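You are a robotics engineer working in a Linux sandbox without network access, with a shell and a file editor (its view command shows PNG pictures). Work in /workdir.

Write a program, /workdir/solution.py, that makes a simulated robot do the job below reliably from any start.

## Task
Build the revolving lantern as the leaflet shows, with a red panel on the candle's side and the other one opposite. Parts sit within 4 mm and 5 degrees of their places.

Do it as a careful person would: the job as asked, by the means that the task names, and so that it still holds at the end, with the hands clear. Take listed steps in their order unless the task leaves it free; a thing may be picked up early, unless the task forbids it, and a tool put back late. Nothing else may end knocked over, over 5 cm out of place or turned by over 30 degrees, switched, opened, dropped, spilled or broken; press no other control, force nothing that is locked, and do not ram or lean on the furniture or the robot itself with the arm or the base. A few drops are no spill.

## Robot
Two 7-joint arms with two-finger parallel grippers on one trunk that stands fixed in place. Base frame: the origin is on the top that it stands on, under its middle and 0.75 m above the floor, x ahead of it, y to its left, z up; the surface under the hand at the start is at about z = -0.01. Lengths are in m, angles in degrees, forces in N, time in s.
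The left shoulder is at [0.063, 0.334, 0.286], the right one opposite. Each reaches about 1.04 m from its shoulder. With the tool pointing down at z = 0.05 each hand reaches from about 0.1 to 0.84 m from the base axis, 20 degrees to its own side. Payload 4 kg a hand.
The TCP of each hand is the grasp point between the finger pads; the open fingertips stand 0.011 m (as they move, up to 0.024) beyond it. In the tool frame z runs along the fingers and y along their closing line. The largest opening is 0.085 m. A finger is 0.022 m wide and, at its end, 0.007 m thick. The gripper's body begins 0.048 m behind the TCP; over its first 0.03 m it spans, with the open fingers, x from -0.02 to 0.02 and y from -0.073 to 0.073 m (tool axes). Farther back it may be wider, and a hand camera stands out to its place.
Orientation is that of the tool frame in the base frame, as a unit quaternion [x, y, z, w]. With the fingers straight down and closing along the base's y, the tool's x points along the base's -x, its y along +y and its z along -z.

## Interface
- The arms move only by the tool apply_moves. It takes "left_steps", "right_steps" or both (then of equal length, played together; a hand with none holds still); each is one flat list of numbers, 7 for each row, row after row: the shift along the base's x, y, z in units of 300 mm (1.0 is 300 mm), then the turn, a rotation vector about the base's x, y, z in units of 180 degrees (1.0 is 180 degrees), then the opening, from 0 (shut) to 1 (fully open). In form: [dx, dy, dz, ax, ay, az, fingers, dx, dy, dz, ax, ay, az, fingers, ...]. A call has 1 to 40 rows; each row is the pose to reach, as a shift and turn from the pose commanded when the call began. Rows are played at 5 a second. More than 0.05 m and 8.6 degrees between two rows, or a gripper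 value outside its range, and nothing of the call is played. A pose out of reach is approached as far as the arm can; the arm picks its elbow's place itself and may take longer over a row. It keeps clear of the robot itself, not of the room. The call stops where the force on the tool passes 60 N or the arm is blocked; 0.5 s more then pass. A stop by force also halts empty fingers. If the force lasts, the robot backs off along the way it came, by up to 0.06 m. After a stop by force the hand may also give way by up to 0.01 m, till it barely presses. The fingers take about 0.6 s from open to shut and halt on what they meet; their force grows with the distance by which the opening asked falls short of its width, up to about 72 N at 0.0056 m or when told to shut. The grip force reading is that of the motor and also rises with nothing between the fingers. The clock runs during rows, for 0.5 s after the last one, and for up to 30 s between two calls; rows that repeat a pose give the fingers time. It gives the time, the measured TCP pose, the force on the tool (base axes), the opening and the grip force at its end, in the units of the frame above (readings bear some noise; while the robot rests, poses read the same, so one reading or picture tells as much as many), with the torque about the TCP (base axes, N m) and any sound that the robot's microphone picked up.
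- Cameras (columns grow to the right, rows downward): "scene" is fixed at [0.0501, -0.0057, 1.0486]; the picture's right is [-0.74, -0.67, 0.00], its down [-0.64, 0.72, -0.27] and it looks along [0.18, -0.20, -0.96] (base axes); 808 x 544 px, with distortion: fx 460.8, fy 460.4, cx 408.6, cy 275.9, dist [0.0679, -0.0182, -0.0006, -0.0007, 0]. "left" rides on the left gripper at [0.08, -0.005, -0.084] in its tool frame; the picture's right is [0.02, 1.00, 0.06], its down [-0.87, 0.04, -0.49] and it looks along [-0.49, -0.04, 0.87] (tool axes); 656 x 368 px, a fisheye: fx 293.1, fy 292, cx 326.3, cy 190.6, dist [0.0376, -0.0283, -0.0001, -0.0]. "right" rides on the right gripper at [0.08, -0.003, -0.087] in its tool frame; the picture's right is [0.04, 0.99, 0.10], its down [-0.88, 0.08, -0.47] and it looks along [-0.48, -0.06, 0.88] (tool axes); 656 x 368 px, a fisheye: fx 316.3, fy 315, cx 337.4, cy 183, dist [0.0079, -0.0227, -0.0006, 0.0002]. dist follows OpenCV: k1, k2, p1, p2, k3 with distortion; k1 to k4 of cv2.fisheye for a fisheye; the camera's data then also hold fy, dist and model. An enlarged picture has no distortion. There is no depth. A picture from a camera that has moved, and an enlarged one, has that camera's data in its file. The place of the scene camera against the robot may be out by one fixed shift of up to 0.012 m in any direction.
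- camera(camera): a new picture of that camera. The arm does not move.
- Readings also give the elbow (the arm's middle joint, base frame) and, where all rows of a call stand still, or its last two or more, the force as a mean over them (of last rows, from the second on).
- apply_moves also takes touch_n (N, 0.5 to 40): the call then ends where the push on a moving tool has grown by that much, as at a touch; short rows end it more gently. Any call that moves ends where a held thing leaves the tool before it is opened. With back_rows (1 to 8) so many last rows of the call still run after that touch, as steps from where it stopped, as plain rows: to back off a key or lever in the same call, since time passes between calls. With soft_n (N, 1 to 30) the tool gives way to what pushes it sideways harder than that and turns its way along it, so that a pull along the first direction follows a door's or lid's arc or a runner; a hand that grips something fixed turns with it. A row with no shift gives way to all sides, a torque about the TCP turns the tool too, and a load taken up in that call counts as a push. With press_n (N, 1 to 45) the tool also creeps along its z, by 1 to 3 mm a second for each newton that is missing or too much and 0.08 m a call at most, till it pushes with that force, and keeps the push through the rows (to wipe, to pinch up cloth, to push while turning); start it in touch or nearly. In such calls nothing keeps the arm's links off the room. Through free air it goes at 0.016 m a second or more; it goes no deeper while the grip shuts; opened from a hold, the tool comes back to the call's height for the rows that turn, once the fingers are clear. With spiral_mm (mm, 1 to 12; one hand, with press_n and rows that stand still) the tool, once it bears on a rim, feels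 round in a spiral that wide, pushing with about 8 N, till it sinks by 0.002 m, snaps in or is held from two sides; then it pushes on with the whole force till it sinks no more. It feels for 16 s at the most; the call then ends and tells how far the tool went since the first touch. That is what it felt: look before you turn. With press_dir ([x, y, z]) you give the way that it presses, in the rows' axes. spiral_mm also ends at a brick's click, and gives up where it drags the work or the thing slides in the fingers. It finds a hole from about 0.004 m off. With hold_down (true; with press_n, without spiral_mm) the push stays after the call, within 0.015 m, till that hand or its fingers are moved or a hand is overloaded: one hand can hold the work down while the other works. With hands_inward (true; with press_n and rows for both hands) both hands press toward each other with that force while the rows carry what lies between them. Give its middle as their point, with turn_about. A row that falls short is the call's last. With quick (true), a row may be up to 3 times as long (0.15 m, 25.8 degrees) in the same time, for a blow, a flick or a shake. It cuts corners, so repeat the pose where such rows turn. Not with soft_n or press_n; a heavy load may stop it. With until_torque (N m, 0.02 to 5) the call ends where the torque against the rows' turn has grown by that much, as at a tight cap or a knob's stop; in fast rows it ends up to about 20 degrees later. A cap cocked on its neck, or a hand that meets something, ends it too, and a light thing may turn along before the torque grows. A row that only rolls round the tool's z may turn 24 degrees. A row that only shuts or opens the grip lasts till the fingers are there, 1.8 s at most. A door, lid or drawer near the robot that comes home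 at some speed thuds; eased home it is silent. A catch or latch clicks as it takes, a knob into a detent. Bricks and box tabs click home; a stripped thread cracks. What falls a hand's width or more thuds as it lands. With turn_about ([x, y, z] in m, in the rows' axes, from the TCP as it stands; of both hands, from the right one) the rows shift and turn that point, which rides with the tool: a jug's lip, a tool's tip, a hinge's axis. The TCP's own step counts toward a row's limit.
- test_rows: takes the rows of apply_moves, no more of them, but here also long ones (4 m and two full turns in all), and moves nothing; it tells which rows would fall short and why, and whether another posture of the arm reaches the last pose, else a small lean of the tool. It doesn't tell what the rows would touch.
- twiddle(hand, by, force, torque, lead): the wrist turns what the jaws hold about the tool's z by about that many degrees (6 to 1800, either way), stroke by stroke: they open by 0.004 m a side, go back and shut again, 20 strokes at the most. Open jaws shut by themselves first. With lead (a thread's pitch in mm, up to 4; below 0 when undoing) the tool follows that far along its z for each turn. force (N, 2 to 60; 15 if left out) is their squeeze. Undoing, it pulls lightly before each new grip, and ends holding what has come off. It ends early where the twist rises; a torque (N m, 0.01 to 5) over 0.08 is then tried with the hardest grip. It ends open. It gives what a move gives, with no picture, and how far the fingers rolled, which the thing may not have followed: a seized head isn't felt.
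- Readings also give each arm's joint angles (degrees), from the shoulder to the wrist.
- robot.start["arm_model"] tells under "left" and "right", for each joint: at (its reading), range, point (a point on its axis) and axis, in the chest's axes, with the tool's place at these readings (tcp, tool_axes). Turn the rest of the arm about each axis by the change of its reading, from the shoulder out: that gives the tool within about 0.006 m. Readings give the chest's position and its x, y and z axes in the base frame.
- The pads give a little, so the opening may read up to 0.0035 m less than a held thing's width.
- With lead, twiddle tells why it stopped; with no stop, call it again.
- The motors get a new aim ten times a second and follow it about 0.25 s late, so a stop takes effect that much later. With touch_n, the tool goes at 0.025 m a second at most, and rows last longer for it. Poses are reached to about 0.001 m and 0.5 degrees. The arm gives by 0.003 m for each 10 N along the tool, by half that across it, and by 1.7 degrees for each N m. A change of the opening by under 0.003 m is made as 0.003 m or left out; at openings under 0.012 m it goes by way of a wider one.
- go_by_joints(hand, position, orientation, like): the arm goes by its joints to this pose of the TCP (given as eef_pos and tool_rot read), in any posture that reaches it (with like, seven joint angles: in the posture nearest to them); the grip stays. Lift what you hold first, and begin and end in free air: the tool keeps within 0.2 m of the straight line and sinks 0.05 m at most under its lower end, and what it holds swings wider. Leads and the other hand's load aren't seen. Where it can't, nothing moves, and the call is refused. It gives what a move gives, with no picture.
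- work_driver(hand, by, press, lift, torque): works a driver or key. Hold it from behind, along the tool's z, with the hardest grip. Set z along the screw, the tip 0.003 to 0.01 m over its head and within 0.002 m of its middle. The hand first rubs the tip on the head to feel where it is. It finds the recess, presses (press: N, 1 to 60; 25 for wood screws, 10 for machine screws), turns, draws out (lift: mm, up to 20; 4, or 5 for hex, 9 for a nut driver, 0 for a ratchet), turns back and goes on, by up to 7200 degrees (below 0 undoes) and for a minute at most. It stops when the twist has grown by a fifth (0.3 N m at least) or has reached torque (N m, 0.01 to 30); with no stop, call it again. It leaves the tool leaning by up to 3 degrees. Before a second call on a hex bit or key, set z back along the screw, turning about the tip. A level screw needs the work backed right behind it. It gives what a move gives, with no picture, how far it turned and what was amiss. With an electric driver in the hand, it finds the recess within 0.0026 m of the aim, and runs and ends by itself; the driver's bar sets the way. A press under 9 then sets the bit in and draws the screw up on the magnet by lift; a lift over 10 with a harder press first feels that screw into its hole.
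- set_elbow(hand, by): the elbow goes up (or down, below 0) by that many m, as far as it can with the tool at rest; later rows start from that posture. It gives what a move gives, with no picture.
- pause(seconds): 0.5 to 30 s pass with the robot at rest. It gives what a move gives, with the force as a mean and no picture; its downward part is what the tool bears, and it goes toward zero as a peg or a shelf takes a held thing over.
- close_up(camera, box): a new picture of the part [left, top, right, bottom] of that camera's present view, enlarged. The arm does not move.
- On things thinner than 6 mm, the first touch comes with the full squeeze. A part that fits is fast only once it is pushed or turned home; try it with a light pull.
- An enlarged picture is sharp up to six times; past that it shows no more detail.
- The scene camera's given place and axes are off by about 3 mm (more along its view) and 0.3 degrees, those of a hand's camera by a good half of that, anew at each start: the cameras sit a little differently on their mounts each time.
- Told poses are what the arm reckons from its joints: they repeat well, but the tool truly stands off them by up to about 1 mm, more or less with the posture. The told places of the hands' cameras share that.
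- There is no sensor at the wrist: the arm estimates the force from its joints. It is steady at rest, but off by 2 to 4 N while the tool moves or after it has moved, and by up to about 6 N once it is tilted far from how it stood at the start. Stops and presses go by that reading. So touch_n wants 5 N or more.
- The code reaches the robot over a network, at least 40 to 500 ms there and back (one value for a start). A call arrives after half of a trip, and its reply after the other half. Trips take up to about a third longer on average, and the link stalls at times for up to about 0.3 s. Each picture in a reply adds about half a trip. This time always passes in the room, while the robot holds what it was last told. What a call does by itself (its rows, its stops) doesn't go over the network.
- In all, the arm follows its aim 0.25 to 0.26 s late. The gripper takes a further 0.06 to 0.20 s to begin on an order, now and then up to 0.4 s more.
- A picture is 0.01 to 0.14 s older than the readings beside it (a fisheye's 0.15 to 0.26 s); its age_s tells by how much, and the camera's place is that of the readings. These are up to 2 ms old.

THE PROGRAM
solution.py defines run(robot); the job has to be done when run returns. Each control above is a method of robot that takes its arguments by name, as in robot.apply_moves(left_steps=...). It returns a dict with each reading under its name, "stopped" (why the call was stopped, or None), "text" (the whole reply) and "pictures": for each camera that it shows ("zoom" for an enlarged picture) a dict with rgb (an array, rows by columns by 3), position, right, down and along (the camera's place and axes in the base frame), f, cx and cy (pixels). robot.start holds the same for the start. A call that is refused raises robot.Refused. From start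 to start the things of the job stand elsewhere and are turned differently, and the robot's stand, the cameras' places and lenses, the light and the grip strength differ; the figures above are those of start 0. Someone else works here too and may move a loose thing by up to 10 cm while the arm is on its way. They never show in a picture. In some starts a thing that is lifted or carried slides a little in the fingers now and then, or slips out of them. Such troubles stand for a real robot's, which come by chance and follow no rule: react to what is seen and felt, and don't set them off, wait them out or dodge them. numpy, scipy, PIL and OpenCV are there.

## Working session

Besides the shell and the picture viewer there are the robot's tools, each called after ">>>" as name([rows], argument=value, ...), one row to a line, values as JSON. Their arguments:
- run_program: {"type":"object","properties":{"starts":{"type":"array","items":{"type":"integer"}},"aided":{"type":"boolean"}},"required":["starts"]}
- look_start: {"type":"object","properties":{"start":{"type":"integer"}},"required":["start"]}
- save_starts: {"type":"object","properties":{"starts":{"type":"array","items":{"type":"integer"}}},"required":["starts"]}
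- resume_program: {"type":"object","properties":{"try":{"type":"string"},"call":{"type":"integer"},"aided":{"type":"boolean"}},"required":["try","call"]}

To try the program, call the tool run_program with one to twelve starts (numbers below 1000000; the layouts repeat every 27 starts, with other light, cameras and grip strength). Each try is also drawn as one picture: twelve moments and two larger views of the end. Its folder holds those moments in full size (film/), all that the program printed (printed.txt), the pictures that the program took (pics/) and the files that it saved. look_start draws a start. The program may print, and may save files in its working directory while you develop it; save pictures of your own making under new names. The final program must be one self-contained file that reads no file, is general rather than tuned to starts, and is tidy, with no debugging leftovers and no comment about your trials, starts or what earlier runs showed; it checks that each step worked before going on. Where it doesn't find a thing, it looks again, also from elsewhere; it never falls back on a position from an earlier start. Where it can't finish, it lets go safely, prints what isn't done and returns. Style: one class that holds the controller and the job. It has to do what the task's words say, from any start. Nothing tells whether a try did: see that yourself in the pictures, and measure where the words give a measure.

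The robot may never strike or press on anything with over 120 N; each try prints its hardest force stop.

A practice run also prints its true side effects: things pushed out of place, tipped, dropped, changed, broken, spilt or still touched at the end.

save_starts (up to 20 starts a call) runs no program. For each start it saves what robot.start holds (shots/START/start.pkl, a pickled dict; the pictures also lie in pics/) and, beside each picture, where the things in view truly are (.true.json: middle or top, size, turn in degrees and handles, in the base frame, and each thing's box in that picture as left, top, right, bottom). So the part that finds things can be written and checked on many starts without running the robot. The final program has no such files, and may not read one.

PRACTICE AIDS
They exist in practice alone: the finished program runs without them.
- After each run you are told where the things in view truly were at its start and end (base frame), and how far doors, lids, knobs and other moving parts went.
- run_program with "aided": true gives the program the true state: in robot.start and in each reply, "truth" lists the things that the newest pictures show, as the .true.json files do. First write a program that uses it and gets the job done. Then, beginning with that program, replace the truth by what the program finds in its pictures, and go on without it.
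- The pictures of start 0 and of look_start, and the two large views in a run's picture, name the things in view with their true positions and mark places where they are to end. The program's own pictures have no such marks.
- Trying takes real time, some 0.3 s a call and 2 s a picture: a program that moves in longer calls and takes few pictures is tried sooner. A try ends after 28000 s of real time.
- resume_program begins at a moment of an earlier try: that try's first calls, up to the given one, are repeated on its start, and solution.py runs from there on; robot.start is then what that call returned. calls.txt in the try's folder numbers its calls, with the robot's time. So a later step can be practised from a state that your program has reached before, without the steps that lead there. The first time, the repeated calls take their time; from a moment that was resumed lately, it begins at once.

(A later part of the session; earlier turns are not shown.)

```bash
cd /workdir; sed -n 1,520p dev/e_job.py
```

```text
# ---------------------------------------------------------------- the job

FREE_AIR = 0.2          # over the table, above every part
SURVEY = ((0.23, 0.42), (0.23, 0.14), (0.23, -0.14), (0.23, -0.42))
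SECOND_SURVEY = tuple((x, y) for y in (-0.66, -0.4, -0.13, 0.13, 0.4, 0.62) for x in (0.1, 0.4))
ROLLS = range(0, 360, 30)
PECKS = ((0, 0), (0.8, 0), (-0.8, 0), (0, 0.7), (0, -0.7), (1.6, 0), (-1.6, 0),      # mm beside a seat
         (1, 0.8), (-1, 0.8), (-1, -0.8), (1, -0.8), (2.5, 0), (-2.5, 0), (0, 1.6), (0, -1.6),
         (3.6, 0), (-3.6, 0), (5, 0), (-5, 0))
PLAY = 0.016            # how much wider than a part the fingers open for it
BLOCKED = 10            # the risk of a path that runs into something
GOOD_SHARE = 0.45       # of a model's edge points, for a thing to count as seen


def feasible(options):
    """Of the options, which begin with their cost, those that can be done, the cheapest first."""
    return sorted((option for option in options if np.isfinite(option[0])), key=lambda option: option[0])


def cheapest(options, trouble):
    """What follows the cost in the cheapest option."""
    if not feasible(options):
        raise RuntimeError(trouble)
    return feasible(options)[0][1:]


def kind_of(name):
    """Things that are alike bear a number: "post 3" is a post, and "red panel 1" a panel."""
    return name.split()[-2] if name[-1].isdigit() else name


class LanternBuilder:
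    """Controls the two arms and builds the lantern.

    `things` tells for each name its kind, its holder (None for the table, a hand, or another
    thing) and its pose in that holder's frame; a lost part is left out. A step that did not work raises RuntimeError.
    """

    def __init__(self, robot):
        self.robot = robot
        self.readings = dict(robot.start)
        self.aim = {hand: self.tool(hand) for hand in HANDS}
        self.opening = {hand: FULL_OPENING for hand in HANDS}
        self.lens = {hand: robot.start["pictures"][hand] for hand in HANDS}
        self.told_mount = {hand: inverse(self.aim[hand]) @ camera_pose(self.lens[hand]) for hand in HANDS}
        self.mount = dict(self.told_mount)
        self.rest = {hand: shift(0.28, 0.62 * side, 0.36) @ turn("z", np.pi) @ DOWN for hand, side in SIDES.items()}
        self.size = 1.0
        self.table = -0.006
        self.things = {}
        self.homes = {}
        self.last_seen = {}
        self.sorted_racks = set()
        self.rack_offset = np.eye(4)
        self.steady_hand = None
        self.random = np.random.default_rng(0)
        self.variety = 0

    # ---- what is known

    def tool(self, hand):
        pose = shift(*self.readings[f"{hand}_eef_pos"])
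        pose[:3, :3] = Rotation.from_quat(self.readings[f"{hand}_tool_rot"]).as_matrix()
        return pose

    def width(self, hand):
        return max(self.readings[f"{hand}_gripper_width"], 0.0)

    def note(self, name, holder, pose, side_width=None):
        """`side_width` is the gripped width of a part that is not held by its top."""
        self.things[name] = SimpleNamespace(kind=kind_of(name), holder=holder, pose=pose, first_pose=pose,
                                            side_width=side_width)

    def lose(self, name, trouble):
        self.last_seen[name] = self.where(name)
        del self.things[name]
        raise RuntimeError(trouble)

    def held_by(self, holder):
        return [name for name, thing in self.things.items() if thing.holder == holder]

    def where(self, name):
        if name is None or name in HANDS:
            return self.aim.get(name, np.eye(4))
        return self.where(self.things[name].holder) @ self.things[name].pose

    def home(self, name):
        """Where a part stood at first; in a rack, wherever that rack is now."""
        return self.where(self.homes[name].holder) @ self.homes[name].pose

    def model(self, kind):
        return scaled(MODELS[kind], self.size)

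    def whole(self, name):
        """The model of a thing with all that stands in it; what stands loosely in a rack only hides its edges."""
        own = model = self.model(kind_of(name))
        parts = [(part.kind, part.pose) for part in map(self.things.get, self.held_by(name))]
        if name not in self.sorted_racks:
            parts += [(name.split()[0], seat) for seat in self.rack_seats(name)]
        for kind, pose in parts:
            model = joined(model, self.model(kind), pose)
        return model if name == "base" else {**model, "edges": own["edges"]}

    def seat(self, x, y, z, yaw=0.0):
        """A pose given in the models' millimetres, turned about the holder's middle."""
        return turn("z", yaw) @ shift(*np.array([x, y, z]) * MM * self.size)

    def bodies(self, *but):
        """The solids of all things but the named ones and what these hold."""
        return [(self.model(thing.kind)["solids"], self.where(name)) for name, thing in self.things.items()
                if name not in but and thing.holder not in but]

    def load(self, hand, count=2):
        """The corners of what the hand holds, or more points of it, in the tool frame."""
        return np.vstack([np.zeros((0, 3)), *(apply(self.things[name].pose, bounds(self.whole(name), count))
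                                              for name in self.held_by(hand))])

    # ---- planning

    def way_out(self, tool, load, *but):
        """The poses that lift fingers and load into free air: up, then away from an arm's column if one is near."""
        lowest = apply(tool, np.vstack([load, (0, 0, fingertips(0))]))[:, 2].min()
        free = shift(z=max(0.0, self.table + FREE_AIR - lowest)) @ tool
        away = min(((tool[:3, 3] - shoulder) * (1, 1, 0) for shoulder in SHOULDERS.values()), key=np.linalg.norm)
        if np.linalg.norm(away) > 0.145:
            return [free]
        heights = np.arange(self.table + FREE_AIR, self.table, -0.01)
        bodies = [(solids + (0, 0, 0, 0.11, 0.11, 0, 0), pose) for solids, pose in self.bodies(*HANDS, *but)]
        crowded = (z for z in heights if clearance(np.array([[*tool[:2, 3], z, 0.02]]), bodies) < 0)
        top = next(crowded, self.table + 0.02)
        return [shift(z=max(0.0, top - lowest)) @ tool, shift(*(0.15 * unit(away) - away)) @ free]

    def raised(self, hand, tool):
        return self.way_out(tool, self.load(hand))[-1]

    def obstacles(self, *but):
        return [*self.bodies(*but), STAND, (np.array([box(2, 2, -1, 0)]), shift(z=self.table))]

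    def free_hands(self):
        return [hand for hand in HANDS if hand != self.steady_hand]

    def cost(self, hand, tools, opening, obstacles, other_arm=None):
        """How awkward these tool poses are for the arm, give or take `variety`; infinite if one can't be taken."""
        total, other = sum(strain(hand, tool) for tool in tools), OTHER[hand]
        if np.isinf(total):
            return total
        if other_arm is None:
            other_tool = self.aim[other] if other == self.steady_hand else self.rest[other]
            other_arm = arm_balls(other, other_tool, self.width(other))
        for tool in tools:
            balls = arm_balls(hand, tool, opening)
            room = min(clearance(balls, obstacles), gap(balls, other_arm))
            if room < 0:
                return np.inf
            total += 8 * ramp(room, 0.025, 0) ** 2 + 30 * max(0.0, -clearance(balls, [BACK]))
        return total / len(tools) + self.variety * self.random.random()

    def best_turn(self, hand, name, pose, grip, side_width=None):
        """Of the turns in which a part at this pose looks the same, the easiest for this grip: (cost, turn)."""
        kind, obstacles, options = kind_of(name), self.obstacles(name), []
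        corners, width = bounds(self.model(kind)), side_width or self.top_width(name)
        for angle in np.linspace(0, 2 * np.pi, HANDLING[kind].symmetry, endpoint=False):
            low = pose @ turn("z", angle) @ grip
            hover = backed_off(low, pose, 0.035)
            tools = [low, hover, *self.way_out(hover, apply(inverse(grip), corners), name)]
            cost = self.cost(hand, tools, width + PLAY, obstacles)
            if np.isfinite(cost):
                unseen = 1 - in_sight(apply(pose, corners), (hover @ self.mount[hand])[:3, 3], obstacles).mean()
                way = np.abs(posture(hand, low) - posture(hand, self.aim[hand])).max()
                shutting = self.cost(hand, [low], width, obstacles)
                cost += 0.2 * shutting + 4 * unseen ** 3 + 0.06 * way + 10 * low[2, 1] ** 2
            options.append((cost, angle))
        cost, angle = min(options)
        return cost, turn("z", angle)

    def top_width(self, name):
        return HANDLING[kind_of(name)].width * self.size

    def plan_grips(self, name, goal):
        """The ways to take a part by its top and set it down at the goal, the easiest first: (cost, hand, grip)."""
        pose, plans = self.where(name), []
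        standing = lean(pose) < 60 * DEG or self.things[name].holder
        for hand, (cost, grip) in itertools.product(self.free_hands(), grips(kind_of(name), self.size, standing)):
            taking, spin = self.best_turn(hand, name, pose, grip)
            if np.isfinite(taking):
                with self.keeping_steady(None):
                    plans.append((cost + taking + self.best_turn(hand, name, goal, grip)[0], hand, spin @ grip))
        return feasible(plans)

    def plan_side_grips(self, name):
        """The ways to take a part from the side, the easiest first: (cost, hand, grip, width)."""
        kind, plans = kind_of(name), []
        width = SIDE_HOLDS[kind][0] * MM * self.size
        for hand, (cost, grip) in itertools.product(HANDS, side_grips(kind, self.size)):
            taking, spin = self.best_turn(hand, name, self.where(name), grip, width)
            plans.append((cost + taking, hand, spin @ grip, width))
        return feasible(plans)

    def plan_scoops(self, name):
        """The ways to get a pad under a panel that lies aslant on something, the easiest first: (cost, hand, scoop)."""
        pose, obstacles, plans = self.where(name), self.obstacles(name), []
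        for hand, (cost, under, tipped, grip) in itertools.product(HANDS, scoops(self.size)):
            start, end = pose @ under, pose @ tipped @ grip
            effort = self.cost(hand, [start, start @ shift(z=-0.04), end, shift(z=0.2) @ end], SCOOP_OPENING, obstacles)
            plans.append((cost + effort + grip[2, 0], hand, under, tipped, grip))
        return feasible(plans)

    # ---- moving

    def play(self, hand, steps, **options):
        """Plays rows of shifts (m) and turns (rad); gives why the call was stopped, if it was."""
        steps = np.array(steps, float)
        rows = np.c_[steps[:, :3] / 0.3, steps[:, 3:] / np.pi, np.full(len(steps), self.opening[hand] / FULL_OPENING)]
        self.readings.update(self.robot.apply_moves(**{f"{hand}_steps": rows.ravel().tolist()}, **options))
        return self.readings["stopped"]

    def is_at(self, hand, pose):
        miss = step_between(pose, self.tool(hand))
        return np.linalg.norm(miss[:3]) < 5 * MM and np.linalg.norm(miss[3:]) < 2 * DEG

    def move(self, hand, goal, stride=0.03, **options):
        """Goes straight to a pose; tells whether it got there."""
        start = self.aim[hand]
        step = step_between(start, goal)
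        length, angle = np.linalg.norm(step[:3]), np.linalg.norm(step[3:])
        if length < 0.1 * MM and angle < 0.05 * DEG:
            return True
        count = min(40, int(np.ceil(max(length / stride, angle / (6 * DEG)))))
        stopped = self.play(hand, np.outer(np.arange(1, count + 1) / count, step), **options)
        way = (self.tool(hand)[:3, 3] - start[:3, 3]) @ step[:3] / max(length, MM) ** 2 if stopped else 1
        reached = nudged(start, step * np.clip(way, 0, 1))
        self.aim[hand] = reached if self.is_at(hand, reached) else self.tool(hand)
        return not stopped and self.is_at(hand, goal)

    def feel_down(self, hand, goal, stride=4 * MM):
        """Sinks toward a pose until something is met; gives the way that is left."""
        direction = unit((goal - self.aim[hand])[:3, 3])
        self.move(hand, goal, stride, touch_n=8)
        return (goal - self.tool(hand))[:3, 3] @ direction

    def set_fingers(self, hand, opening):
        if opening != self.opening[hand]:
            self.opening[hand] = opening
            self.play(hand, np.zeros((3, 6)))

    def check_load(self, hand):
        for name in self.held_by(hand):
            width = self.things[name].side_width or self.top_width(name)
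            if not max(MM, width - 4 * MM) < self.width(hand) < width + 2.5 * MM:
                self.lose(name, f"the {name} slipped out of the {hand} hand")

    def check_arrival(self, hand, arrived):
        self.check_load(hand)
        if not arrived:
            raise RuntimeError(f"the {hand} hand did not get where it was sent")

    def go(self, hand, goal, stride=0.03):
        """A straight move that has to arrive, with its load."""
        self.check_arrival(hand, self.move(hand, goal, stride))

    def go_by_joints(self, hand, goal):
        self.readings.update(self.robot.go_by_joints(
            hand=hand, position=goal[:3, 3].tolist(), orientation=Rotation.from_matrix(goal[:3, :3]).as_quat().tolist(),
            like=joint_readings(hand, goal).tolist()))
        self.aim[hand] = goal if self.is_at(hand, goal) else self.tool(hand)
        self.check_arrival(hand, self.is_at(hand, goal))

    def follow(self, hand, path):
        """Goes through close poses, with the load. Rows let the elbow wander, so it is brought back up on the way."""
        for first in range(1, len(path), 7):
            leg = path[first:first + 7]
            stopped = self.play(hand, [step_between(self.aim[hand], pose) for pose in leg])
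            arrived = not stopped and self.is_at(hand, leg[-1])
            self.aim[hand] = leg[-1] if arrived else self.tool(hand)
            self.check_arrival(hand, arrived)
            if np.abs(joint_readings(hand, leg[-1]) - self.readings[f"{hand}_joint angles"]).max() > 15:
                with suppress(self.robot.Refused):
                    self.go_by_joints(hand, leg[-1])

    def swing(self, hand, goal):
        """Goes to a pose by the joints; where that call is refused, goes the same way in rows."""
        try:
            self.go_by_joints(hand, goal)
        except self.robot.Refused:
            turning = np.abs(posture(hand, goal) - posture(hand, self.aim[hand])).sum()
            self.follow(hand, joint_path(hand, self.aim[hand], goal, int(turning / (3 * DEG)) + 2))

    def risk(self, hand, path):
        """How near arm and load come to anything on a path: 0 far from it, over BLOCKED where they run into it."""
        other_arm = arm_balls(OTHER[hand], self.aim[OTHER[hand]], self.width(OTHER[hand]))
        load, bodies, rooms = self.load(hand, 5), [STAND, *self.bodies(hand)], []
        for tool in (path[0], path[-1], *path[1:-1:1 + len(path) // 36]):
            balls = np.vstack([arm_balls(hand, tool, self.width(hand)),
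                               np.c_[apply(tool, load), np.full(len(load), 0.01)]])
            rooms.append(min(clearance(balls, bodies), gap(balls, other_arm), 0.02 + 0.3 * clearance(balls, [BACK])))
        nearness = np.maximum(1 - np.array(rooms) / min(0.04, 0.01 + max(0, min(rooms[:2]))), 0) ** 2
        return nearness.max() - nearness[:2].max() + BLOCKED * (min(rooms) < min(0, *rooms[:2]) - MM)

    def detour(self, hand, start, end):
        """A safe way by the joints, found by shifting the poses at which the arm halts: (risk, halts)."""
        best = (self.risk(hand, joint_path(hand, start, end, 30)), [])
        for trial in range(200):
            if best[0] < 0.1 + 0.004 * trial:
                break
            count = 1 + (trial % 3 == 2)
            halts = best[1] if len(best[1]) == count and trial % 2 else joint_path(hand, start, end, count + 2)[1:-1]
            jolts = self.random.normal((0.02, 0, 0.02, 0, 0, 0), (0.07, 0.07, 0.05, 0.2, 0.2, 0.3), (count, 6))
            halts = [self.raised(hand, nudged(pose, jolt)) for pose, jolt in zip(halts, jolts)]
            if np.isfinite(sum(strain(hand, pose) for pose in halts)):
                route = [start, *halts, end]
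                path = [pose for leg in zip(route, route[1:]) for pose in joint_path(hand, *leg, 34 // (count + 1))]
                best = min(best, (self.risk(hand, path) + 0.04 * count, halts), key=lambda option: option[0])
        return best

    def cross(self, hand, end):
        """Goes to another pose in free air by a safe way; a load is kept level where that can be done."""
        start, loaded = self.aim[hand], self.held_by(hand) or self.held_by(OTHER[hand])
        paths = level_paths(hand, start, end) if loaded else ()
        ways = [(self.risk(hand, path) + 0.002 * len(path), path) for path in paths]
        risk, path = min(ways, key=lambda way: way[0], default=(np.inf, None))
        if risk < 0.35:
            self.follow(hand, path)
            return
        risk, halts = self.detour(hand, start, end)
        if risk >= BLOCKED:
            raise RuntimeError(f"the {hand} hand finds no free way")
        for pose in (*halts, end):
            self.swing(hand, pose)

    def travel(self, hand, goal):
        """Goes up into free air and across to above the goal; unless it is kept steady, the other arm makes room."""
        if not self.steady_hand:
            self.park(OTHER[hand])
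        for pose in self.way_out(self.aim[hand], self.load(hand)):
            self.go(hand, pose)
        end = self.raised(hand, goal)
        if not self.is_at(hand, end):
            self.cross(hand, end)
        self.go(hand, end)

    def descend(self, hand, goal):
        for pose in (*self.way_out(goal, self.load(hand))[::-1], goal):
            self.go(hand, pose)

    @contextmanager
    def keeping_steady(self, hand):
        before, self.steady_hand = self.steady_hand, hand
        try:
            yield
        finally:
            self.steady_hand = before

    def park(self, hand):
        if not self.is_at(hand, self.raised(hand, self.rest[hand])):
            with self.keeping_steady(OTHER[hand]):
                self.travel(hand, self.rest[hand])

    # ---- looking

    def snap(self, hand, points):
        """An enlarged picture that takes in these points, as far as the camera sees them."""
        lens = self.lens[hand]
        frame = np.array(lens["rgb"].shape[1::-1])
        camera = self.aim[hand] @ self.mount[hand]
        pixels = np.clip(fisheye_pixels(lens, camera, points), 0, frame)
        least = max(55, 0.05 * lens["f"] / np.linalg.norm(points.mean(0) - camera[:3, 3]))
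        middle, half = (pixels.min(0) + pixels.max(0)) / 2, np.maximum(np.ptp(pixels, axis=0) / 2 + 16, least)
        corners = np.clip([middle - half, middle + half], 0, frame)
        self.readings.update(self.robot.pause(seconds=0.5))
        picture = self.robot.close_up(camera=hand, box=[int(value) for value in corners.ravel()])["pictures"]["zoom"]
        tool = camera_pose(picture) @ inverse(self.told_mount[hand])
        return {**make_view(picture, tool @ self.mount[hand]), "tool": tool,
                "fingers": [(finger_solids(self.width(hand)), tool),
                            (finger_solids(self.width(OTHER[hand])), self.aim[OTHER[hand]])]}

    def snap_things(self, hand, *names):
        points = [apply(self.where(name), self.model(thing.kind)["edges"][:, :3])
                  for name, thing in self.things.items() if name in names or thing.holder in names]
        return self.snap(hand, np.vstack(points))

    def calibrate(self, hand):
        """Finds where the camera truly sits on the hand, from the open finger pads."""
        self.set_fingers(hand, FULL_OPENING)
        view = self.snap(hand, apply(self.aim[hand], bounds(PADS)))
        tool = view["tool"]
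        poses = [tool @ shift(-depth, 0, depth) for depth in (0, 2 * MM, -2 * MM)]
        pads, _, share = match({**view, "fingers": []}, PADS, poses, [], [2 * MM] * 3 + [0] * 4, 5 * MM,
                               np.array([(0.7, 0, 0.7), (0, 1, 0)]) @ tool[:3, :3].T)
        if share > 0.6:
            self.mount[hand] = inverse(pads) @ tool @ self.mount[hand]
        return share > 0.6

    def look(self, sights, distances, points):
        """Pictures of the points from the handiest of the sights, poses whose z points at the eye, at each distance."""
        options, obstacles = [], self.obstacles(*self.free_hands())
        for hand, (rank, sight) in itertools.product(self.free_hands(), enumerate(sights)):
            eye = shift(*self.mount[hand][:3, 3]) @ SIGHT_LINE
            tools = [self.raised(hand, sight @ DOWN @ shift(z=-distance) @ inverse(eye)) for distance in distances]
            way = np.abs(posture(hand, tools[0]) - posture(hand, self.aim[hand])).max()
            bother = 0.1 * way + 0.2 * self.is_at(hand, self.rest[hand]) + len(self.held_by(hand)) + 0.01 * rank
            options.append((self.cost(hand, tools, self.width(hand), obstacles) + bother, hand, tools))
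        hand, tools = cheapest(options, "no hand gets a view")
        self.travel(hand, tools[0])
        views = []
        for tool in tools:
            self.go(hand, tool)
            views.append(self.snap(hand, points))
        return views

    def overview(self, x, y):
        """A wide picture of the table round a spot, in a list; the list is empty if no hand gets there."""
        spot = shift(x, y, self.table)
        for distance, rolls, slants in ((0.58, (90, -90), (0,)), (0.52, (90, -90, 70, -70, 110, -110), (0, 10)),
                                        (0.45, ROLLS, (0, 20, -20))):
            sights = [spot @ turn("y", slant * DEG) @ turn("z", roll * DEG) for slant in slants for roll in rolls]
            with suppress(RuntimeError):
                return self.look(sights, [distance], apply(spot, rectangle(330, 210, 0, pitch=100)[:, :3] * MM))
        return []

    def look_round(self, middle, distance, points):
        """Slanted pictures of the points from three sides, as far as a hand gets there."""
        views = []
        for side in (100, 0, -100):
            sights = [shift(*middle) @ turn("z", (side + aside) * DEG) @ turn("y", slant * DEG) @ turn("z", roll * DEG)
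                      for slant in (24, 12, 0) for aside in (0, 25, -25) for roll in ROLLS]
            with suppress(RuntimeError):
                views += self.look(sights, [distance], points)
        return views

    def rack_seats(self, name):
        return {"post rack": [self.seat(x, 0, DECK) for x in range(-100, 101, 50)],
                "panel rack": [self.seat(0, y, 4) for y in range(-60, 61, 40)]}.get(name, [])

    def locate(self, name, views):
        """Looks for a thing that stands on the table, anywhere in these pictures; tells whether it is there."""
        (period, probes), model, found = COLOURINGS[name], self.whole(name), []
        sizes = (1,) if "base" in self.things else (0.94, 0.97, 1, 1.03, 1.06)
        last = turn("z", heading(self.where(name)) if name in self.things else 0)
        turns = [shift(z=self.table) @ last @ turn("z", yaw * DEG) for yaw in range(-period // 2, period // 2 + 1, 6)]
        peaks = [(*peak, view) for view in views for peak in colour_peaks(view, probes * (*[self.size] * 3, 1), turns)]
        spread = [0.02, 0.02, 0, 0, 0, 0.2 * bool(period), 0.005 * len(sizes)]
        for colour, place, view in sorted(peaks, key=lambda peak: -peak[0])[:5]:
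            poses = [place @ turn("z", yaw * DEG) for yaw in ((0, 3, -3, 6, -6, 9, -9, 12, -12) if period else (0,))]
            for size in sizes if colour > 0.55 else ():
                pose, _, share = match(view, scaled(model, size), poses, [], spread, 0.02)
                found.append((share * colour, pose))
        merit, pose = max(found, key=lambda pair: pair[0], default=(0, None))
        if merit > 0.42:
            self.note(name, None, pose)
        return merit > 0.42

    def search(self, name, views=()):
        """Finds a loose thing that stands: in the pictures given or from above its last place, else from all round."""
        if name in self.things:
            views = self.overview(*self.where(name)[:2, 3])
            if self.held_by(name) and any(self.refit(view, name, 0.12) for view in views):
                return
        if not (self.locate(name, views) or any(self.locate(name, self.overview(*spot)) for spot in SECOND_SURVEY)):
            raise RuntimeError(f"the {name} is nowhere to be seen")

    def search_round(self, name, x, y, ignored):
        """The pose of a lost part near a spot, seen from afar and again from close by; None if it isn't there."""
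        model, spot = self.model(kind_of(name)), np.array([x, y, self.table])
        bodies = dict(zip(self.things, self.bodies()))
        blocks = [bodies.pop(block) for block in ("base", "post rack", "panel rack")]
        bodies = [*bodies.values(), *ignored, STAND]
        guesses = [self.home(name) @ shift(z=min(abs(angle), 20) * MM) @ turn("x", angle * DEG)
                   for angle in (12, -12, 23, -23, 42, -42)]
        points = spot + circle(160, 20, pitch=80)[:, :3] * MM
        for distance, enough in ((0.42, 0.3), (0.3, GOOD_SHARE)):
            views = self.look_round(points.mean(0), distance, points)
            merit, pose = find_stray(views, model, spot, blocks, bodies, guesses) if len(views) > 1 else (0, None)
            if merit < enough:
                return None
            guesses, points = [pose] * 4, widened(apply(pose, bounds(model)))
            spot[:2] = points.mean(0)[:2]
        return pose

    def search_fallen(self, name):
        """Finds a part in whatever pose it has come to rest, beginning where it was last seen."""
        for hand in HANDS:
            self.park(hand)
            self.set_fingers(hand, FULL_OPENING)
        last = self.last_seen[name][:2, 3]
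        spots = [last, last, *sorted(SECOND_SURVEY, key=lambda spot: np.linalg.norm(spot - last))]
        for index, spot in enumerate(spots):
            pose = self.search_round(name, *spot, [] if index == 1 else [OFF_TABLE])
            if pose is not None:
                break
        else:
            raise RuntimeError(f"the {name} is nowhere to be seen")
        if kind_of(name) == "panel":
            ends = (pose, pose @ self.seat(0, 0, 108) @ turn("y", np.pi))
            pose = min(ends, key=lambda foot: np.linalg.norm(foot[:2, 3] - last) + 1.5 * foot[2, 3])
            pose = pose @ turn("z", np.pi * (pose[2, 1] < 0))
        self.note(name, None, shift(*pose[:3, 3]) @ turn("z", heading(pose)) if upright(pose) else pose)

    def find_again(self, name):
        """Deals with a loose thing that is not where it was."""
        trouble = f"the {name} is not where it was"
        if kind_of(name) in HANDLING:
            self.lose(name, trouble)
        self.search(name)
        raise RuntimeError(trouble)

    def refit(self, view, name, radius, enough=GOOD_SHARE):
        """Updates the pose of a loose thing that should be within `radius` of its place; tells whether it is."""
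        last = self.where(name)
        tipped = not upright(last)
        twist = 0 if name in ("candle", "drum") and not tipped else 5 * radius
        spread = [radius / 2, radius / 2, 0.7 * MM, *[(1.5 if tipped else 0.2) * DEG] * 2, twist, 0.004]
        count = int(np.ceil(twist / (4.5 * DEG)))
        yaws = sorted(np.linspace(-twist, twist, 2 * count + 1) / 2, key=abs)
        poses = [nudged(last, np.array([0, 0, 0, 0, 0, yaw])) for yaw in yaws]
        pose, _, share = match(view, self.whole(name), poses, self.bodies(name), spread, radius)
        if share > enough:
            self.note(name, None, nudged(last, step_between(last, pose) * (1, 1, tipped, tipped, tipped, 1)))
        return share > enough

    def inspect(self, name, slants, distances):
```

```bash
cd /workdir; sed -n 520,1069p dev/e_job.py | head -300
```

```text
    def inspect(self, name, slants, distances):
        """Close pictures of a loose thing, from a slant toward its y axis and from each of the distances."""
        middle = self.where(name) @ shift(z=0.04)
        sights = [middle @ turn("x", slant * DEG) @ turn("z", roll * DEG) for slant in slants for roll in ROLLS]
        return self.look(sights, distances, apply(self.where(name), 1.1 * bounds(self.whole(name))))

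    def measure_base(self):
        """Finds the cup's side, and from two distances the size of the parts and the height of the table."""
        spread, rows, eyes, sides = [0.01, 0.01, 0, 0.3 * DEG, 0.3 * DEG, 0.1, 0.05], [], [], []
        for view in self.inspect("base", (0, 12, -12, 24, -24), (0.47, 0.28)):
            starts = [(size, self.where("base")) for size in np.arange(0.9, 1.11, 0.02)]
            for radius in (0.012, 0.002):
                fits = [(*match(view, scaled(MODELS["base"], size), [pose], [], spread, radius), size)
                        for size, pose in starts]
                pose, factor, share, size = max(fits, key=lambda result: result[2])
                starts = [(size * factor, pose @ turn("z", yaw * DEG)) for yaw in (0, 90, 180, 270)]
            if share < 0.6:
                raise RuntimeError("the base is not where it was")
            eyes.append(view["camera"][:3, 3])
            rows.append(np.c_[np.eye(3), (eyes[-1] - pose[:3, 3]) / (size * factor)])
            sides.append(pose[:3, 0])
        solution, misfit = np.linalg.lstsq(np.vstack(rows), np.concatenate(eyes), rcond=None)[:2]
        if misfit.sum() > (3 * MM) ** 2 or sides[0] @ sides[1] < 0.9:
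            raise RuntimeError("the two pictures of the base do not agree")
        self.table, self.size = solution[2:]
        self.note("base", None, shift(*solution[:3]) @ turn("z", heading(pose)))

    def read_post_rack(self):
        """Tells the spindle from the posts; they are numbered from the robot's left to its right."""
        view, = self.inspect("post rack", (22, -22, 10, -10), (0.36,))
        if not self.locate("post rack", [view]):
            raise RuntimeError("the post rack is not where it was")
        rack = self.where("post rack")
        seats = sorted(self.rack_seats("post rack"), key=lambda seat: -(rack @ seat)[1, 3])
        spread = [MM, MM, 0, DEG, DEG, 4 * DEG, 0]
        likeness = {kind: np.array([fit([view], self.model(kind), rack @ seat, self.bodies(), spread)[2]
                                    for seat in seats]) for kind in ("post", "spindle")}
        self.note("spindle", "post rack", seats.pop(np.argmax(likeness["spindle"] - likeness["post"])))
        for number, seat in enumerate(seats, 1):
            self.note(f"post {number}", "post rack", seat)
        self.sorted_racks.add("post rack")

    def read_panel_rack(self):
        """Tells the two red panels from the two yellow ones."""
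        view, = self.inspect("panel rack", (30, -30, 20, -20), (0.36,))
        if not self.locate("panel rack", [view]):
            raise RuntimeError("the panel rack is not where it was")
        rack, seats, greens = self.where("panel rack"), self.rack_seats("panel rack"), []
        screens = [*view["fingers"], *self.bodies(), (self.whole("panel rack")["solids"], rack)]
        paper = np.array(list(itertools.product((-36, -31, -26, 26, 31, 36), (-2, 2), range(20, 94, 4)))) * MM
        for seat in seats:
            points = apply(rack @ seat, paper * self.size)
            pixels = project(view, points[in_sight(points, view["camera"][:3, 3], screens)])
            column, row = np.rint(pixels[in_frame(view, pixels)]).astype(int).T
            if len(row) < 10:
                raise RuntimeError("the panels are not in view")
            greens.append(np.median(view["image"][row, column, 1] / (view["image"][row, column, 0] + 1)))
        for rank, index in enumerate(np.argsort(greens)):
            self.note(f"{'red' if rank < 2 else 'yellow'} panel {rank % 2 + 1}", "panel rack", seats[index])
        self.sorted_racks.add("panel rack")

    def survey(self):
        """Finds all things of the job."""
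        self.things.clear()
        self.sorted_racks.clear()
        for hand in HANDS:
            self.park(hand)
            self.calibrate(hand)
        views = [view for spot in SURVEY for view in self.overview(*spot)]
        for name, examine in (("base", self.measure_base), ("panel rack", self.read_panel_rack),
                              ("post rack", self.read_post_rack), ("crown", None), ("drum", None), ("candle", None)):
            self.search(name, views)
            if examine:
                self.persist(examine, partial(self.search, name), tries=4)
        self.homes = dict(self.things)

    def fit_held(self, view, name):
        """Updates how a part sits in the fingers; it counts as having slid down only where that fits clearly better."""
        tool, thing, fits = view["tool"], self.things[name], []
        pads, taken = tool @ shift(z=0.012), tool @ thing.first_pose
        model = self.model("panel's top bar" if thing.kind == "panel" else thing.kind)
        wobble = {"crown": 2, "panel": 0.1}.get(thing.kind, 0.8) * DEG
        lever = np.eye(7)
        lever[3:6, 3:6] = tool[:3, :3]
        lever[:3, 3:6] = np.cross(tool[:3, :3].T, taken[:3, 3] - pads[:3, 3]).T
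        for doubt, slip in ((0, 0.8 * MM), (0.04, 8 * MM)):
            spread = lever * (0.5 * MM, 0.5 * MM, slip, wobble, 0.25 * DEG, wobble, 0.01)
            poses = [shift(z=-drop * slip) @ taken for drop in (0, 0.7, 1.4, 2.1, -0.7)]
            pose, _, share = match(view, model, poses, self.bodies(name), spread @ spread.T, 0.4 * slip,
                                   [(0, 0, 1), np.cross(tool[:3, 1], (0, 0, 1))])
            if pose[2, 3] < taken[2, 3] + 2.5 * MM:
                fits.append((share - doubt, pose))
        share, pose = max(fits, key=lambda pair: pair[0], default=(0, None))
        if share > GOOD_SHARE:
            thing.pose = inverse(tool) @ pose

    def fit_seated(self, view, name, place):
        """The pose of a part that should stand at this place in a holder, or None if it isn't seen there."""
        spread = [MM, MM, MM, 1.5 * DEG, 1.5 * DEG, 3 * DEG * (HANDLING[kind_of(name)].symmetry <= 4), 0.006]
        poses = [place @ turn("x", angle * DEG) for angle in (0, 1, -1, 2, -2)]
        pose, _, share = match(view, self.model(kind_of(name)), poses, self.bodies(name), spread, 3 * MM)
        return pose @ turn("z", heading(place) - heading(pose)) if share > GOOD_SHARE else None

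    def check_seated(self, view, name):
        """The pose of a part in its holder; if the picture shows its place without it, it is lost."""
        place = self.where(name)
        if len(edges_in_view(view, self.model(kind_of(name)), place, self.bodies(name))[0]) < 25:
            return place
        pose = self.fit_seated(view, name, place)
        if pose is None:
            self.lose(name, f"the {name} does not stand in the {self.things[name].holder}")
        return pose

    def vantage(self, hand, name, goal):
        """The nearest pose in free air over the goal from which fingers and load leave a thing in view."""
        above, lens, options = self.raised(hand, goal), self.lens[hand], []
        model, obstacles = self.whole(name), self.obstacles(hand)
        for x, y in itertools.product((0, 0.07, -0.07, 0.14, -0.14, 0.21, -0.21), repeat=2):
            tool = shift(x, y) @ above
            camera = tool @ self.mount[hand]
            points, _ = visible_edges(model, self.where(name), camera[:3, 3])
            screens = [(finger_solids(self.width(hand)), tool),
                       *((self.whole(part)["solids"], tool @ self.things[part].pose) for part in self.held_by(hand))]
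            pixels = fisheye_pixels(lens, camera, points)
            seen = in_sight(points, camera[:3, 3], screens) & in_frame({"image": lens["rgb"]}, pixels)
            effort = np.hypot(x, y) + 0.04 * self.cost(hand, [tool, (tool + above) / 2], self.width(hand), obstacles)
            options.append((effort - min(seen.mean(), 0.55), tool))
        return min((1, above), *options, key=lambda option: option[0])[1]

    def approach(self, hand, name, goal):
        """Brings the hand to goal(), a tool pose that depends on the named thing and on the load.

        Both are looked at from free air and again from close by, where the load hides more; gives the last picture.
        """
        self.travel(hand, self.vantage(hand, name, goal()))
        for radius, enough, advance in ((0.015, GOOD_SHARE, self.descend), (0.003, 0.8 * GOOD_SHARE, self.go)):
            view = self.snap_things(hand, name, *self.held_by(hand))
            for part in self.held_by(hand):
                self.fit_held(view, part)
            if not self.refit(view, name, radius, enough):
                self.find_again(name)
            advance(hand, goal())
        return view

    # ---- taking and setting down

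    def shut_on(self, hand, name, pose, side_width=None):
        """Shuts the fingers on a part at this pose; if they don't get it, opens them again."""
        width = side_width or self.top_width(name)
        self.set_fingers(hand, 0.0)
        if abs(self.width(hand) - width) > 2 * MM:
            self.set_fingers(hand, max(width, self.width(hand)) + PLAY)
            self.lose(name, f"the fingers did not shut on the {name} as they should")
        self.note(name, hand, inverse(self.aim[hand]) @ pose, side_width)
        self.last_seen[name] = pose

    def reach(self, hand, name, tool):
        """Moves the open fingers round a part."""
        start = self.aim[hand]
        if self.feel_down(hand, tool) > 2.5 * MM:
            self.go(hand, start)
            raise RuntimeError(f"the fingers met something on the way to the {name}")

    def grasp(self, hand, name, grip, side_width=None):
        """Takes hold of a part where it is."""
        thing = self.things[name]
        top = bounds(self.model(thing.kind))[:, 2].max() - HANDLING[thing.kind].pad_end * self.size
        self.set_fingers(hand, (side_width or self.top_width(name)) + PLAY)
        view = self.approach(hand, thing.holder or name,
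                             lambda: backed_off(self.where(name) @ grip, self.where(name), top + 0.015))
        pose = self.check_seated(view, name) if thing.holder else self.where(name)
        self.go(hand, backed_off(pose @ grip, self.where(name), top + 0.008))
        self.reach(hand, name, pose @ grip)
        self.shut_on(hand, name, pose, side_width)

    def scoop(self, name, hand, under, tipped, grip):
        """Tips a panel up by a raised edge and shuts the fingers on that edge."""
        self.set_fingers(hand, SCOOP_OPENING)
        self.approach(hand, name, lambda: self.where(name) @ under @ shift(z=-0.035))
        pose = self.where(name)
        self.reach(hand, name, pose @ under)
        self.go(hand, pose @ tipped @ grip, 4 * MM)
        self.set_fingers(hand, 0.0)
        self.go(hand, shift(z=0.02) @ self.aim[hand], 6 * MM)
        self.shut_on(hand, name, self.aim[hand] @ inverse(grip), self.top_width(name))

    def drag(self, name):
        """Draws a part that lies toward more open table, with the shut fingers pressed on its bulk."""
        pose, solids = self.where(name), self.model(kind_of(name))["solids"]
        obstacles, options = self.obstacles(name), []
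        points, bulk = apply(pose, bounds({"solids": solids}, 5)), max(solids, key=lambda solid: solid[3:6].prod())

        def room(way):
            rooms = distances(np.vstack([points + way / 2, points + way]), [STAND, BACK, *self.bodies(name)])
            return np.sqrt(np.clip(rooms, 0, 0.08)).mean() + 0.004 * self.variety * self.random.random()

        way = shift(*max((0.05 * turn("z", side * DEG)[:3, 0] for side in ROLLS), key=room))
        for along in (0, 0.7, -0.7):
            top = apply(pose, bulk[:3] + (0, 0, along * bulk[5]))
            while distances(top[None], [(solids, pose)])[0] < 0:
                top[2] += MM
            for hand, yaw, tilt in itertools.product(HANDS, ROLLS, (0, 15, -15, 30, -30, 45, -45)):
                tool = shift(*top) @ pressing(yaw * DEG, tilt * DEG)
                tools = [tool, way @ tool, *self.way_out(shift(z=0.03) @ tool, self.load(hand))]
                effort = self.cost(hand, tools, 0, obstacles)
                options.append((effort + abs(tilt) / 7 + 4 * abs(along), hand, inverse(pose) @ tool))
        hand, touch = cheapest(options, f"no hand reaches the {name}")
        self.set_fingers(hand, 0.0)
        self.approach(hand, name, lambda: shift(z=0.03) @ self.where(name) @ touch)
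        self.go(hand, shift(z=0.012) @ self.where(name) @ touch)
        self.feel_down(hand, shift(z=-0.01) @ self.where(name) @ touch, 1.5 * MM)
        self.move(hand, way @ self.aim[hand], 4 * MM)
        self.move(hand, shift(z=0.02) @ self.aim[hand], 4 * MM)
        self.note(name, None, way @ self.where(name))

    def plan_offers(self, name, goal):
        """Poses in mid-air for the hand that holds a part from the side, such that the other hand gets at its top."""
        thing, obstacles, options = self.things[name], self.obstacles(name), []
        giver, taker, back = thing.holder, OTHER[thing.holder], shift(z=-0.08)
        plans = [(cost + self.best_turn(taker, name, goal, grip)[0], grip)
                 for cost, grip in grips(thing.kind, self.size, True)]
        spins = np.linspace(0, 2 * np.pi, min(4, HANDLING[thing.kind].symmetry), endpoint=False)
        for (cost, grip), spin in itertools.product(sorted(plans, key=lambda plan: plan[0])[:7], spins):
            meeting = thing.pose @ turn("z", spin) @ grip
            leftward, up = SIDES[giver] * unit(meeting[:3, 2] - (0, 0, 1)), -unit(meeting[:3, 2] + (1e-6, 0, 1))
            vee = block_diag([np.cross(leftward, up), leftward, up], 1)
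            for x, pitch, yaw in itertools.product((0.32, 0.42), (0, -25), (0, 25, -25)):
                tool = shift(x, 0, self.table + 0.33) @ turn("z", yaw * DEG) @ turn("y", pitch * DEG) @ vee
                giving = self.cost(giver, [tool, tool @ back], thing.side_width, obstacles)
                taking = self.cost(taker, [tool @ meeting, tool @ meeting @ back], self.top_width(name) + PLAY,
                                   obstacles, arm_balls(giver, tool, thing.side_width + PLAY))
                options.append((cost + taking + giving, tool))
        return feasible(options)

    def look_at_held(self, name):
        """The free hand looks how a part sits in the other one, as squarely on the pads as it can."""
        thing, model = self.things[name], self.model(kind_of(name))
        tool, corners = self.aim[thing.holder], apply(self.where(name), bounds(model, 3))
        fingers, pads = [(finger_solids(self.width(thing.holder)), tool)], tool @ shift(z=0.015)

        def drawback(sight):
            seen = in_sight(corners, apply(sight, (0, 0, 0.28)), fingers).mean()
            return -min(abs(sight[:3, 2] @ tool[:3, 1]), 0.7) * seen

        sides = [shift(*corners.mean(0)) @ turn("z", side * DEG) @ turn("y", slant * DEG)
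                 for slant in (75, 55, 35) for side in ROLLS]
        sights = [sight @ turn("z", roll * DEG) for sight in sorted(sides, key=drawback) for roll in ROLLS]
        view, = self.look(sights, [0.28], widened(corners))
        spread = block_diag(*[tool[:3, :3]] * 2, 1) * (8 * MM, MM, 8 * MM, DEG, 8 * DEG, DEG, 0.003)
        poses = [pads @ turn("y", angle * DEG) @ inverse(pads) @ self.where(name)
                 for angle in sorted(range(-24, 25, 2), key=abs)]
        pose, _, share = match(view, model, poses, [], spread @ spread.T, 0.02, tool[:3, ::2].T)
        if share < GOOD_SHARE:
            raise RuntimeError(f"the {name} is not seen in the {thing.holder} hand")
        self.note(name, thing.holder, inverse(tool) @ pose, thing.side_width)

    def hand_over(self, name, goal):
        """Passes a part that is held from the side to the other hand, which takes it by its top.

        If that hand does not reach the goal, it takes the part so that it can put it back.
        """
        giver, width = self.things[name].holder, self.things[name].side_width
        offers = self.plan_offers(name, goal)
        if not offers:
            goal = self.home(name)
            offers = self.plan_offers(name, goal)
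        self.travel(giver, *cheapest(offers, f"the hands can't pass the {name} between them"))
        self.set_fingers(OTHER[giver], self.top_width(name) + PLAY)
        with self.keeping_steady(giver):
            self.look_at_held(name)
            taker, grip = cheapest(self.plan_grips(name, goal), f"the other hand does not get at the {name}")
            pose = self.where(name)
            self.travel(taker, backed_off(pose @ grip, pose, 0.08))
            self.reach(taker, name, pose @ grip)
            self.shut_on(taker, name, pose)
        self.set_fingers(giver, width + PLAY)
        self.go(giver, self.aim[giver] @ shift(z=-0.08), 0.01)

    def rack_follows(self, hand, seat):
        """Lifts the gripped part a little and tells whether the post rack comes along; if so, sets it back."""
        low, rack, lift = self.aim[hand], self.where("post rack"), 0.01
        self.go(hand, shift(z=lift) @ low, 3 * MM)
        view = self.snap_things(hand, "post rack")
        poses = [rack, *(shift(z=lift) @ rack @ seat @ turn("y", angle * DEG) @ inverse(seat)
                         for angle in (0, 1.3, -1.3, 2.6, -2.6))]
        fits = [fit([view], self.whole("post rack"), pose, self.bodies("post rack"),
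                    [2 * MM, 2 * MM, 2 * MM, DEG, DEG, 2 * DEG, 0], reach=8) for pose in poses]
        pose = max(fits, key=lambda result: result[2])[0]
        follows = (pose @ seat - rack @ seat)[2, 3] > 0.4 * lift
        if follows:
            self.feel_down(hand, low, 2 * MM)
        return follows

    def plan_pulls(self, name, goal):
        """The ways to grip a tight part while the other hand bears on the rack: (cost, hand, grip, brace)."""
        rack, x = self.where("post rack"), self.things[name].pose[0, 3] / (MM * self.size)
        spots = [rack @ self.seat(at, 0, DECK) for at in (x - 75, x + 75) if abs(at) < 110]
        obstacles, options = self.obstacles("post rack") + [(self.whole(part)["solids"], self.where(part))
                                                            for part in self.held_by("post rack")], []
        for cost, hand, grip in self.plan_grips(name, goal):
```

```bash
cd /workdir; sed -n 820,1069p dev/e_job.py
```

```text
            puller = np.vstack([arm_balls(hand, shift(z=up) @ self.where(name) @ grip, 0.035) for up in (0, 0.05, 0.1)])
            for spot, yaw, tilt in itertools.product(spots, ROLLS, (35, -35, 45, -45)):
                brace = spot @ pressing(yaw * DEG, tilt * DEG)
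                tools = [brace @ shift(z=-back) for back in (0, 0.1, 0.24)]
                options.append((cost + self.cost(OTHER[hand], tools, 0, obstacles, puller), hand, grip, brace))
        return feasible(options)

    def make_room(self, hand, name, goal):
        """Slides the post rack by the gripped tight part, a little way from its place, so that both hands get at it."""
        rack, obstacles, options = self.where("post rack"), [STAND, *self.bodies("post rack")], []
        place, grip = rack @ inverse(self.rack_offset), inverse(rack) @ self.aim[hand]
        for x, y, yaw in itertools.product((0, 0.02, -0.02), (0, 0.03, -0.03), (0, 17, -17)):
            pose = place @ shift(x, y) @ turn("z", yaw * DEG)
            if distances(apply(pose, bounds(self.model("post rack"), 9)), obstacles).min() > 0.02:
                self.note("post rack", None, pose)
                effort = self.cost(hand, [pose @ grip], self.top_width(name) + PLAY, obstacles) + 10 * np.hypot(x, y)
                options += [(effort + plan[0], pose) for plan in self.plan_pulls(name, goal)[:1]]
        self.note("post rack", None, rack)
        pose, = cheapest(options, "the post rack can't be slid to where both hands get at it")
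        self.move(hand, pose @ grip, 3 * MM)
        pose = self.aim[hand] @ inverse(grip)
        self.note("post rack", None, shift(*pose[:2, 3], rack[2, 3]) @ turn("z", heading(pose)))
        self.rack_offset = inverse(place) @ self.where("post rack")

    def pull_up(self, hand, name):
        """Pulls steadily on a tight part till it is out; where the arm gives under the pull, aims against that."""
        start = aim = self.aim[hand]
        force = float(np.clip(0.4 * self.readings[f"{hand}_gripper_force"], 8, 18))
        for _ in range(90):
            steps = np.outer(ramp(np.arange(40), -1, 4), step_between(self.aim[hand], aim) * (1, 1, 0, 1, 1, 1))
            if self.play(hand, steps, press_n=force, press_dir=[0, 0, 1]):
                self.aim[hand] = self.tool(hand)
                aim = nudged(start, step_between(self.tool(hand), aim))
            else:
                self.aim[hand] = shift(z=(self.tool(hand) - aim)[2, 3]) @ aim
            self.check_load(hand)
            if self.aim[hand][2, 3] > start[2, 3] + 0.03:
                return
        raise RuntimeError(f"the {name} does not come out of the rack")

    def draw_out(self, hand, name, brace):
        """Draws a tight part out of the rack while the other hand holds the rack down."""
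        helper = OTHER[hand]
        self.set_fingers(helper, 0.0)
        with self.keeping_steady(hand):
            self.travel(helper, brace @ shift(z=-0.24))
        standoff = self.aim[helper]
        try:
            self.go(helper, shift(z=0.012) @ brace)
            if abs(self.feel_down(helper, shift(z=-0.008) @ brace, 2 * MM) - 0.008) > 0.006:
                raise RuntimeError("the helping hand missed the post rack")
            self.play(helper, np.zeros((8, 6)), press_n=30, press_dir=[0, 0, -1], hold_down=True)
            self.aim[helper] = self.tool(helper)
            self.pull_up(hand, name)
        finally:
            self.move(helper, shift(z=0.012) @ self.aim[helper], 4 * MM)
            self.move(helper, standoff)
            self.park(helper)

    def take_tight(self, hand, name, goal):
        """Takes a part that this hand has gripped and found tight in the post rack."""
        try:
            if self.variety or not self.plan_pulls(name, goal):
                self.make_room(hand, name, goal)
        finally:
            self.set_fingers(hand, self.top_width(name) + PLAY)
        hand, grip, brace = cheapest(self.plan_pulls(name, goal), "the two hands find no room at the post rack")
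        source = self.things[name]
        self.grasp(hand, name, grip)
        try:
            self.draw_out(hand, name, brace)
        except (RuntimeError, self.robot.Refused):
            if name in self.things and self.where(name)[2, 3] < self.last_seen[name][2, 3] + 0.03:
                self.set_fingers(hand, self.top_width(name) + PLAY)
                self.things[name] = source
            raise

    def take(self, name, goal):
        """Picks a part up: by its top, so that it can be set down at the goal, else by an edge or from the side."""
        source, pose = self.things[name], self.where(name)
        top_plans = self.plan_grips(name, goal)
        awkward = not source.holder and (lean(pose) > 60 * DEG or not top_plans)
        if awkward and source.kind in SIDE_HOLDS and not upright(pose) and (plans := self.plan_side_grips(name)):
            _, hand, grip, width = plans[0]
            self.grasp(hand, name, grip, width)
        elif awkward and source.kind == "panel" and abs(pose[2, 1]) > 0.7 and (plans := self.plan_scoops(name)):
            self.scoop(name, *plans[0][1:])
        elif top_plans:
            _, hand, grip = top_plans[0]
            self.grasp(hand, name, grip)
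            if source.holder == "post rack" and self.rack_follows(hand, source.pose):
                self.things[name] = source
                self.take_tight(hand, name, goal)
        else:
            if not source.holder:
                self.drag(name)
            raise RuntimeError(f"the fingers had no room to take the {name}")
        hand = self.things[name].holder
        self.go(hand, shift(*0.025 * (pose if lean(pose) < 40 * DEG else np.eye(4))[:3, 2]) @ self.aim[hand], 6 * MM)

    def feel_in(self, hand, goal, guided, beyond):
        """Lowers the load till it bears; where that is on a rim, lifts it and tries close by.

        Tells whether it bears between `guided` over the goal and `beyond` under it.
        """
        across = unit(goal[:3, 1] * (1, 1, 0))
        for x, y in PECKS:
            aside = shift(*MM * (x * np.cross(across, (0, 0, 1)) + y * across)) @ goal
            if x or y:
                self.go(hand, shift(z=4 * MM) @ self.aim[hand])
                self.go(hand, shift(z=(self.aim[hand] - goal)[2, 3]) @ aside)
            left = self.feel_down(hand, shift(z=-beyond) @ aside, 2.5 * MM)
            if left < beyond + guided:
                if left > beyond + 2 * MM:
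                    left = self.feel_down(hand, shift(z=-beyond) @ aside, 1.5 * MM)
                return left > 0.7 * MM
        return False

    def insert(self, name, holder, seat):
        """Lowers a held part into its seat, lets go, and checks that it sits there."""
        thing, handling = self.things[name], HANDLING[kind_of(name)]
        hand = thing.holder
        spin, = cheapest([self.best_turn(hand, name, self.where(holder) @ seat, inverse(thing.pose))],
                         f"the {hand} hand does not get the {name} to the {holder}")

        def goal():
            return self.where(holder) @ seat @ spin @ inverse(thing.pose)

        self.approach(hand, holder, lambda: shift(z=handling.entry * self.size + 0.012) @ goal())
        slid = max(0.0, (self.aim[hand] @ (thing.first_pose - thing.pose))[2, 3])
        bears = self.feel_in(hand, goal(), handling.guided, slid + 3.5 * MM)
        self.check_load(hand)
        if not bears:
            self.travel(hand, self.aim[hand])
            with self.keeping_steady(hand), suppress(RuntimeError):
                self.look_at_held(name)
            raise RuntimeError(f"the {name} did not come to bear in its seat")
        self.set_fingers(hand, self.top_width(name) + PLAY)
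        self.note(name, holder, seat)
        self.go(hand, shift(z=0.06) @ self.aim[hand], 0.015)
        view = self.snap_things(hand, holder)
        self.refit(view, holder, 0.004)
        self.check_seated(view, name)

    def put_back(self, name):
        """Sets a held part down where it came from."""
        thing, home = self.things[name], self.homes[name]
        hand, grip = thing.holder, inverse(thing.pose)
        if home.holder and not thing.side_width:
            self.insert(name, home.holder, home.pose)
            return
        place = self.last_seen[name] if thing.side_width else home.pose @ self.best_turn(hand, name, home.pose, grip)[1]
        self.travel(hand, place @ grip)
        self.descend(hand, shift(z=0.03) @ place @ grip)
        self.feel_down(hand, shift(z=-0.03) @ place @ grip, 2.5 * MM)
        self.set_fingers(hand, self.width(hand) + PLAY)
        self.note(name, None, place)

    def persist(self, action, remedy=None, tries=12):
        """Does an action; where it fails, applies the remedy and repeats it, in other ways if a trouble recurs."""
        troubles = []
        try:
            while True:
                try:
                    return action()
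                except (RuntimeError, self.robot.Refused) as trouble:
                    self.variety = 4 * troubles.count(str(trouble))
                    troubles.append(str(trouble))
                    if len(troubles) == tries:
                        raise
                    print(f"{trouble}; trying again")
                    if remedy:
                        remedy()
        finally:
            self.variety = 0

    def recover(self, name, seat):
        """Looks for a lost part: in its rack or its seat on the base, if it was lost over them, then all round."""
        home = self.homes[name]
        for holder, place in ((home.holder, home.pose), ("base", seat)):
            if holder and np.linalg.norm((self.where(holder) @ place - self.last_seen[name])[:2, 3]) < 0.1:
                view, = self.inspect(holder, (22, -22, 10, -10), (0.36,))
                if not self.refit(view, holder, 0.015):
                    self.find_again(holder)
                if self.fit_seated(view, name, self.where(holder) @ place) is not None:
                    self.note(name, holder, place)
                    return
        self.search_fallen(name)

    def carry(self, name, seat):
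        """Brings a part to its seat on the base, from wherever it is by now."""
        if name not in self.things:
            self.recover(name, seat)
        if self.things[name].holder == "base":
            return
        goal = self.where("base") @ seat
        if self.things[name].holder not in HANDS:
            self.take(name, goal)
        if self.things[name].side_width:
            self.hand_over(name, goal)
        thing = self.things[name]
        if np.isinf(self.best_turn(thing.holder, name, goal, inverse(thing.pose))[0]):
            self.put_back(name)
            self.take(name, goal)
        self.insert(name, "base", seat)

    def build_in(self, name, seat):
        self.persist(lambda: self.carry(name, seat))

    def steps(self):
        """The leaflet's steps, as pairs of a part and its seat on the base."""
        yield "candle", self.seat(CUP, 0, DECK)
        yield "spindle", self.seat(0, 0, DECK)
        yield "drum", self.seat(0, 0, DECK + 33.5)
        corners = sorted((self.seat(i * CORNER, j * CORNER, DECK) for i, j in QUADRANTS),
                         key=lambda seat: np.linalg.norm((self.where("base") @ seat)[:3, 3] - SHOULDERS["right"]))
        for number, seat in enumerate(corners, 1):
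            yield f"post {number}", seat
        sides = {"yellow panel 1": 0, "yellow panel 2": 180, "red panel 1": -90, "red panel 2": 90}
        for name in sorted(sides, key=lambda name: -np.linalg.norm(self.where(name)[:3, 3] - SHOULDERS["right"])):
            yield name, self.seat(0, CORNER, DECK, sides[name] * DEG)
        yield "crown", self.seat(0, 0, DECK + 110)

    def clear_hands(self):
        """Sets down what the hands still hold and takes them away from the work."""
        chores = [partial(self.put_back, name) for hand in HANDS for name in self.held_by(hand)]
        for chore in (*chores, *(partial(self.park, hand) for hand in HANDS)):
            try:
                self.persist(chore, tries=2)
            except (RuntimeError, self.robot.Refused) as trouble:
                print(f"While clearing the hands, {trouble}.")

    def run(self):
        missing = ["all parts"]
        try:
            self.persist(self.survey, tries=2)
            seats = dict(self.steps())
            missing = list(seats)
            for name, seat in seats.items():
                self.build_in(name, seat)
                missing.remove(name)
            print("The lantern is built.")
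        except (RuntimeError, self.robot.Refused) as trouble:
            print(f"Not done, because {trouble}. Still to be built in: {', '.join(missing)}.")
        finally:
            self.clear_hands()


def run(robot):
    LanternBuilder(robot).run()
```

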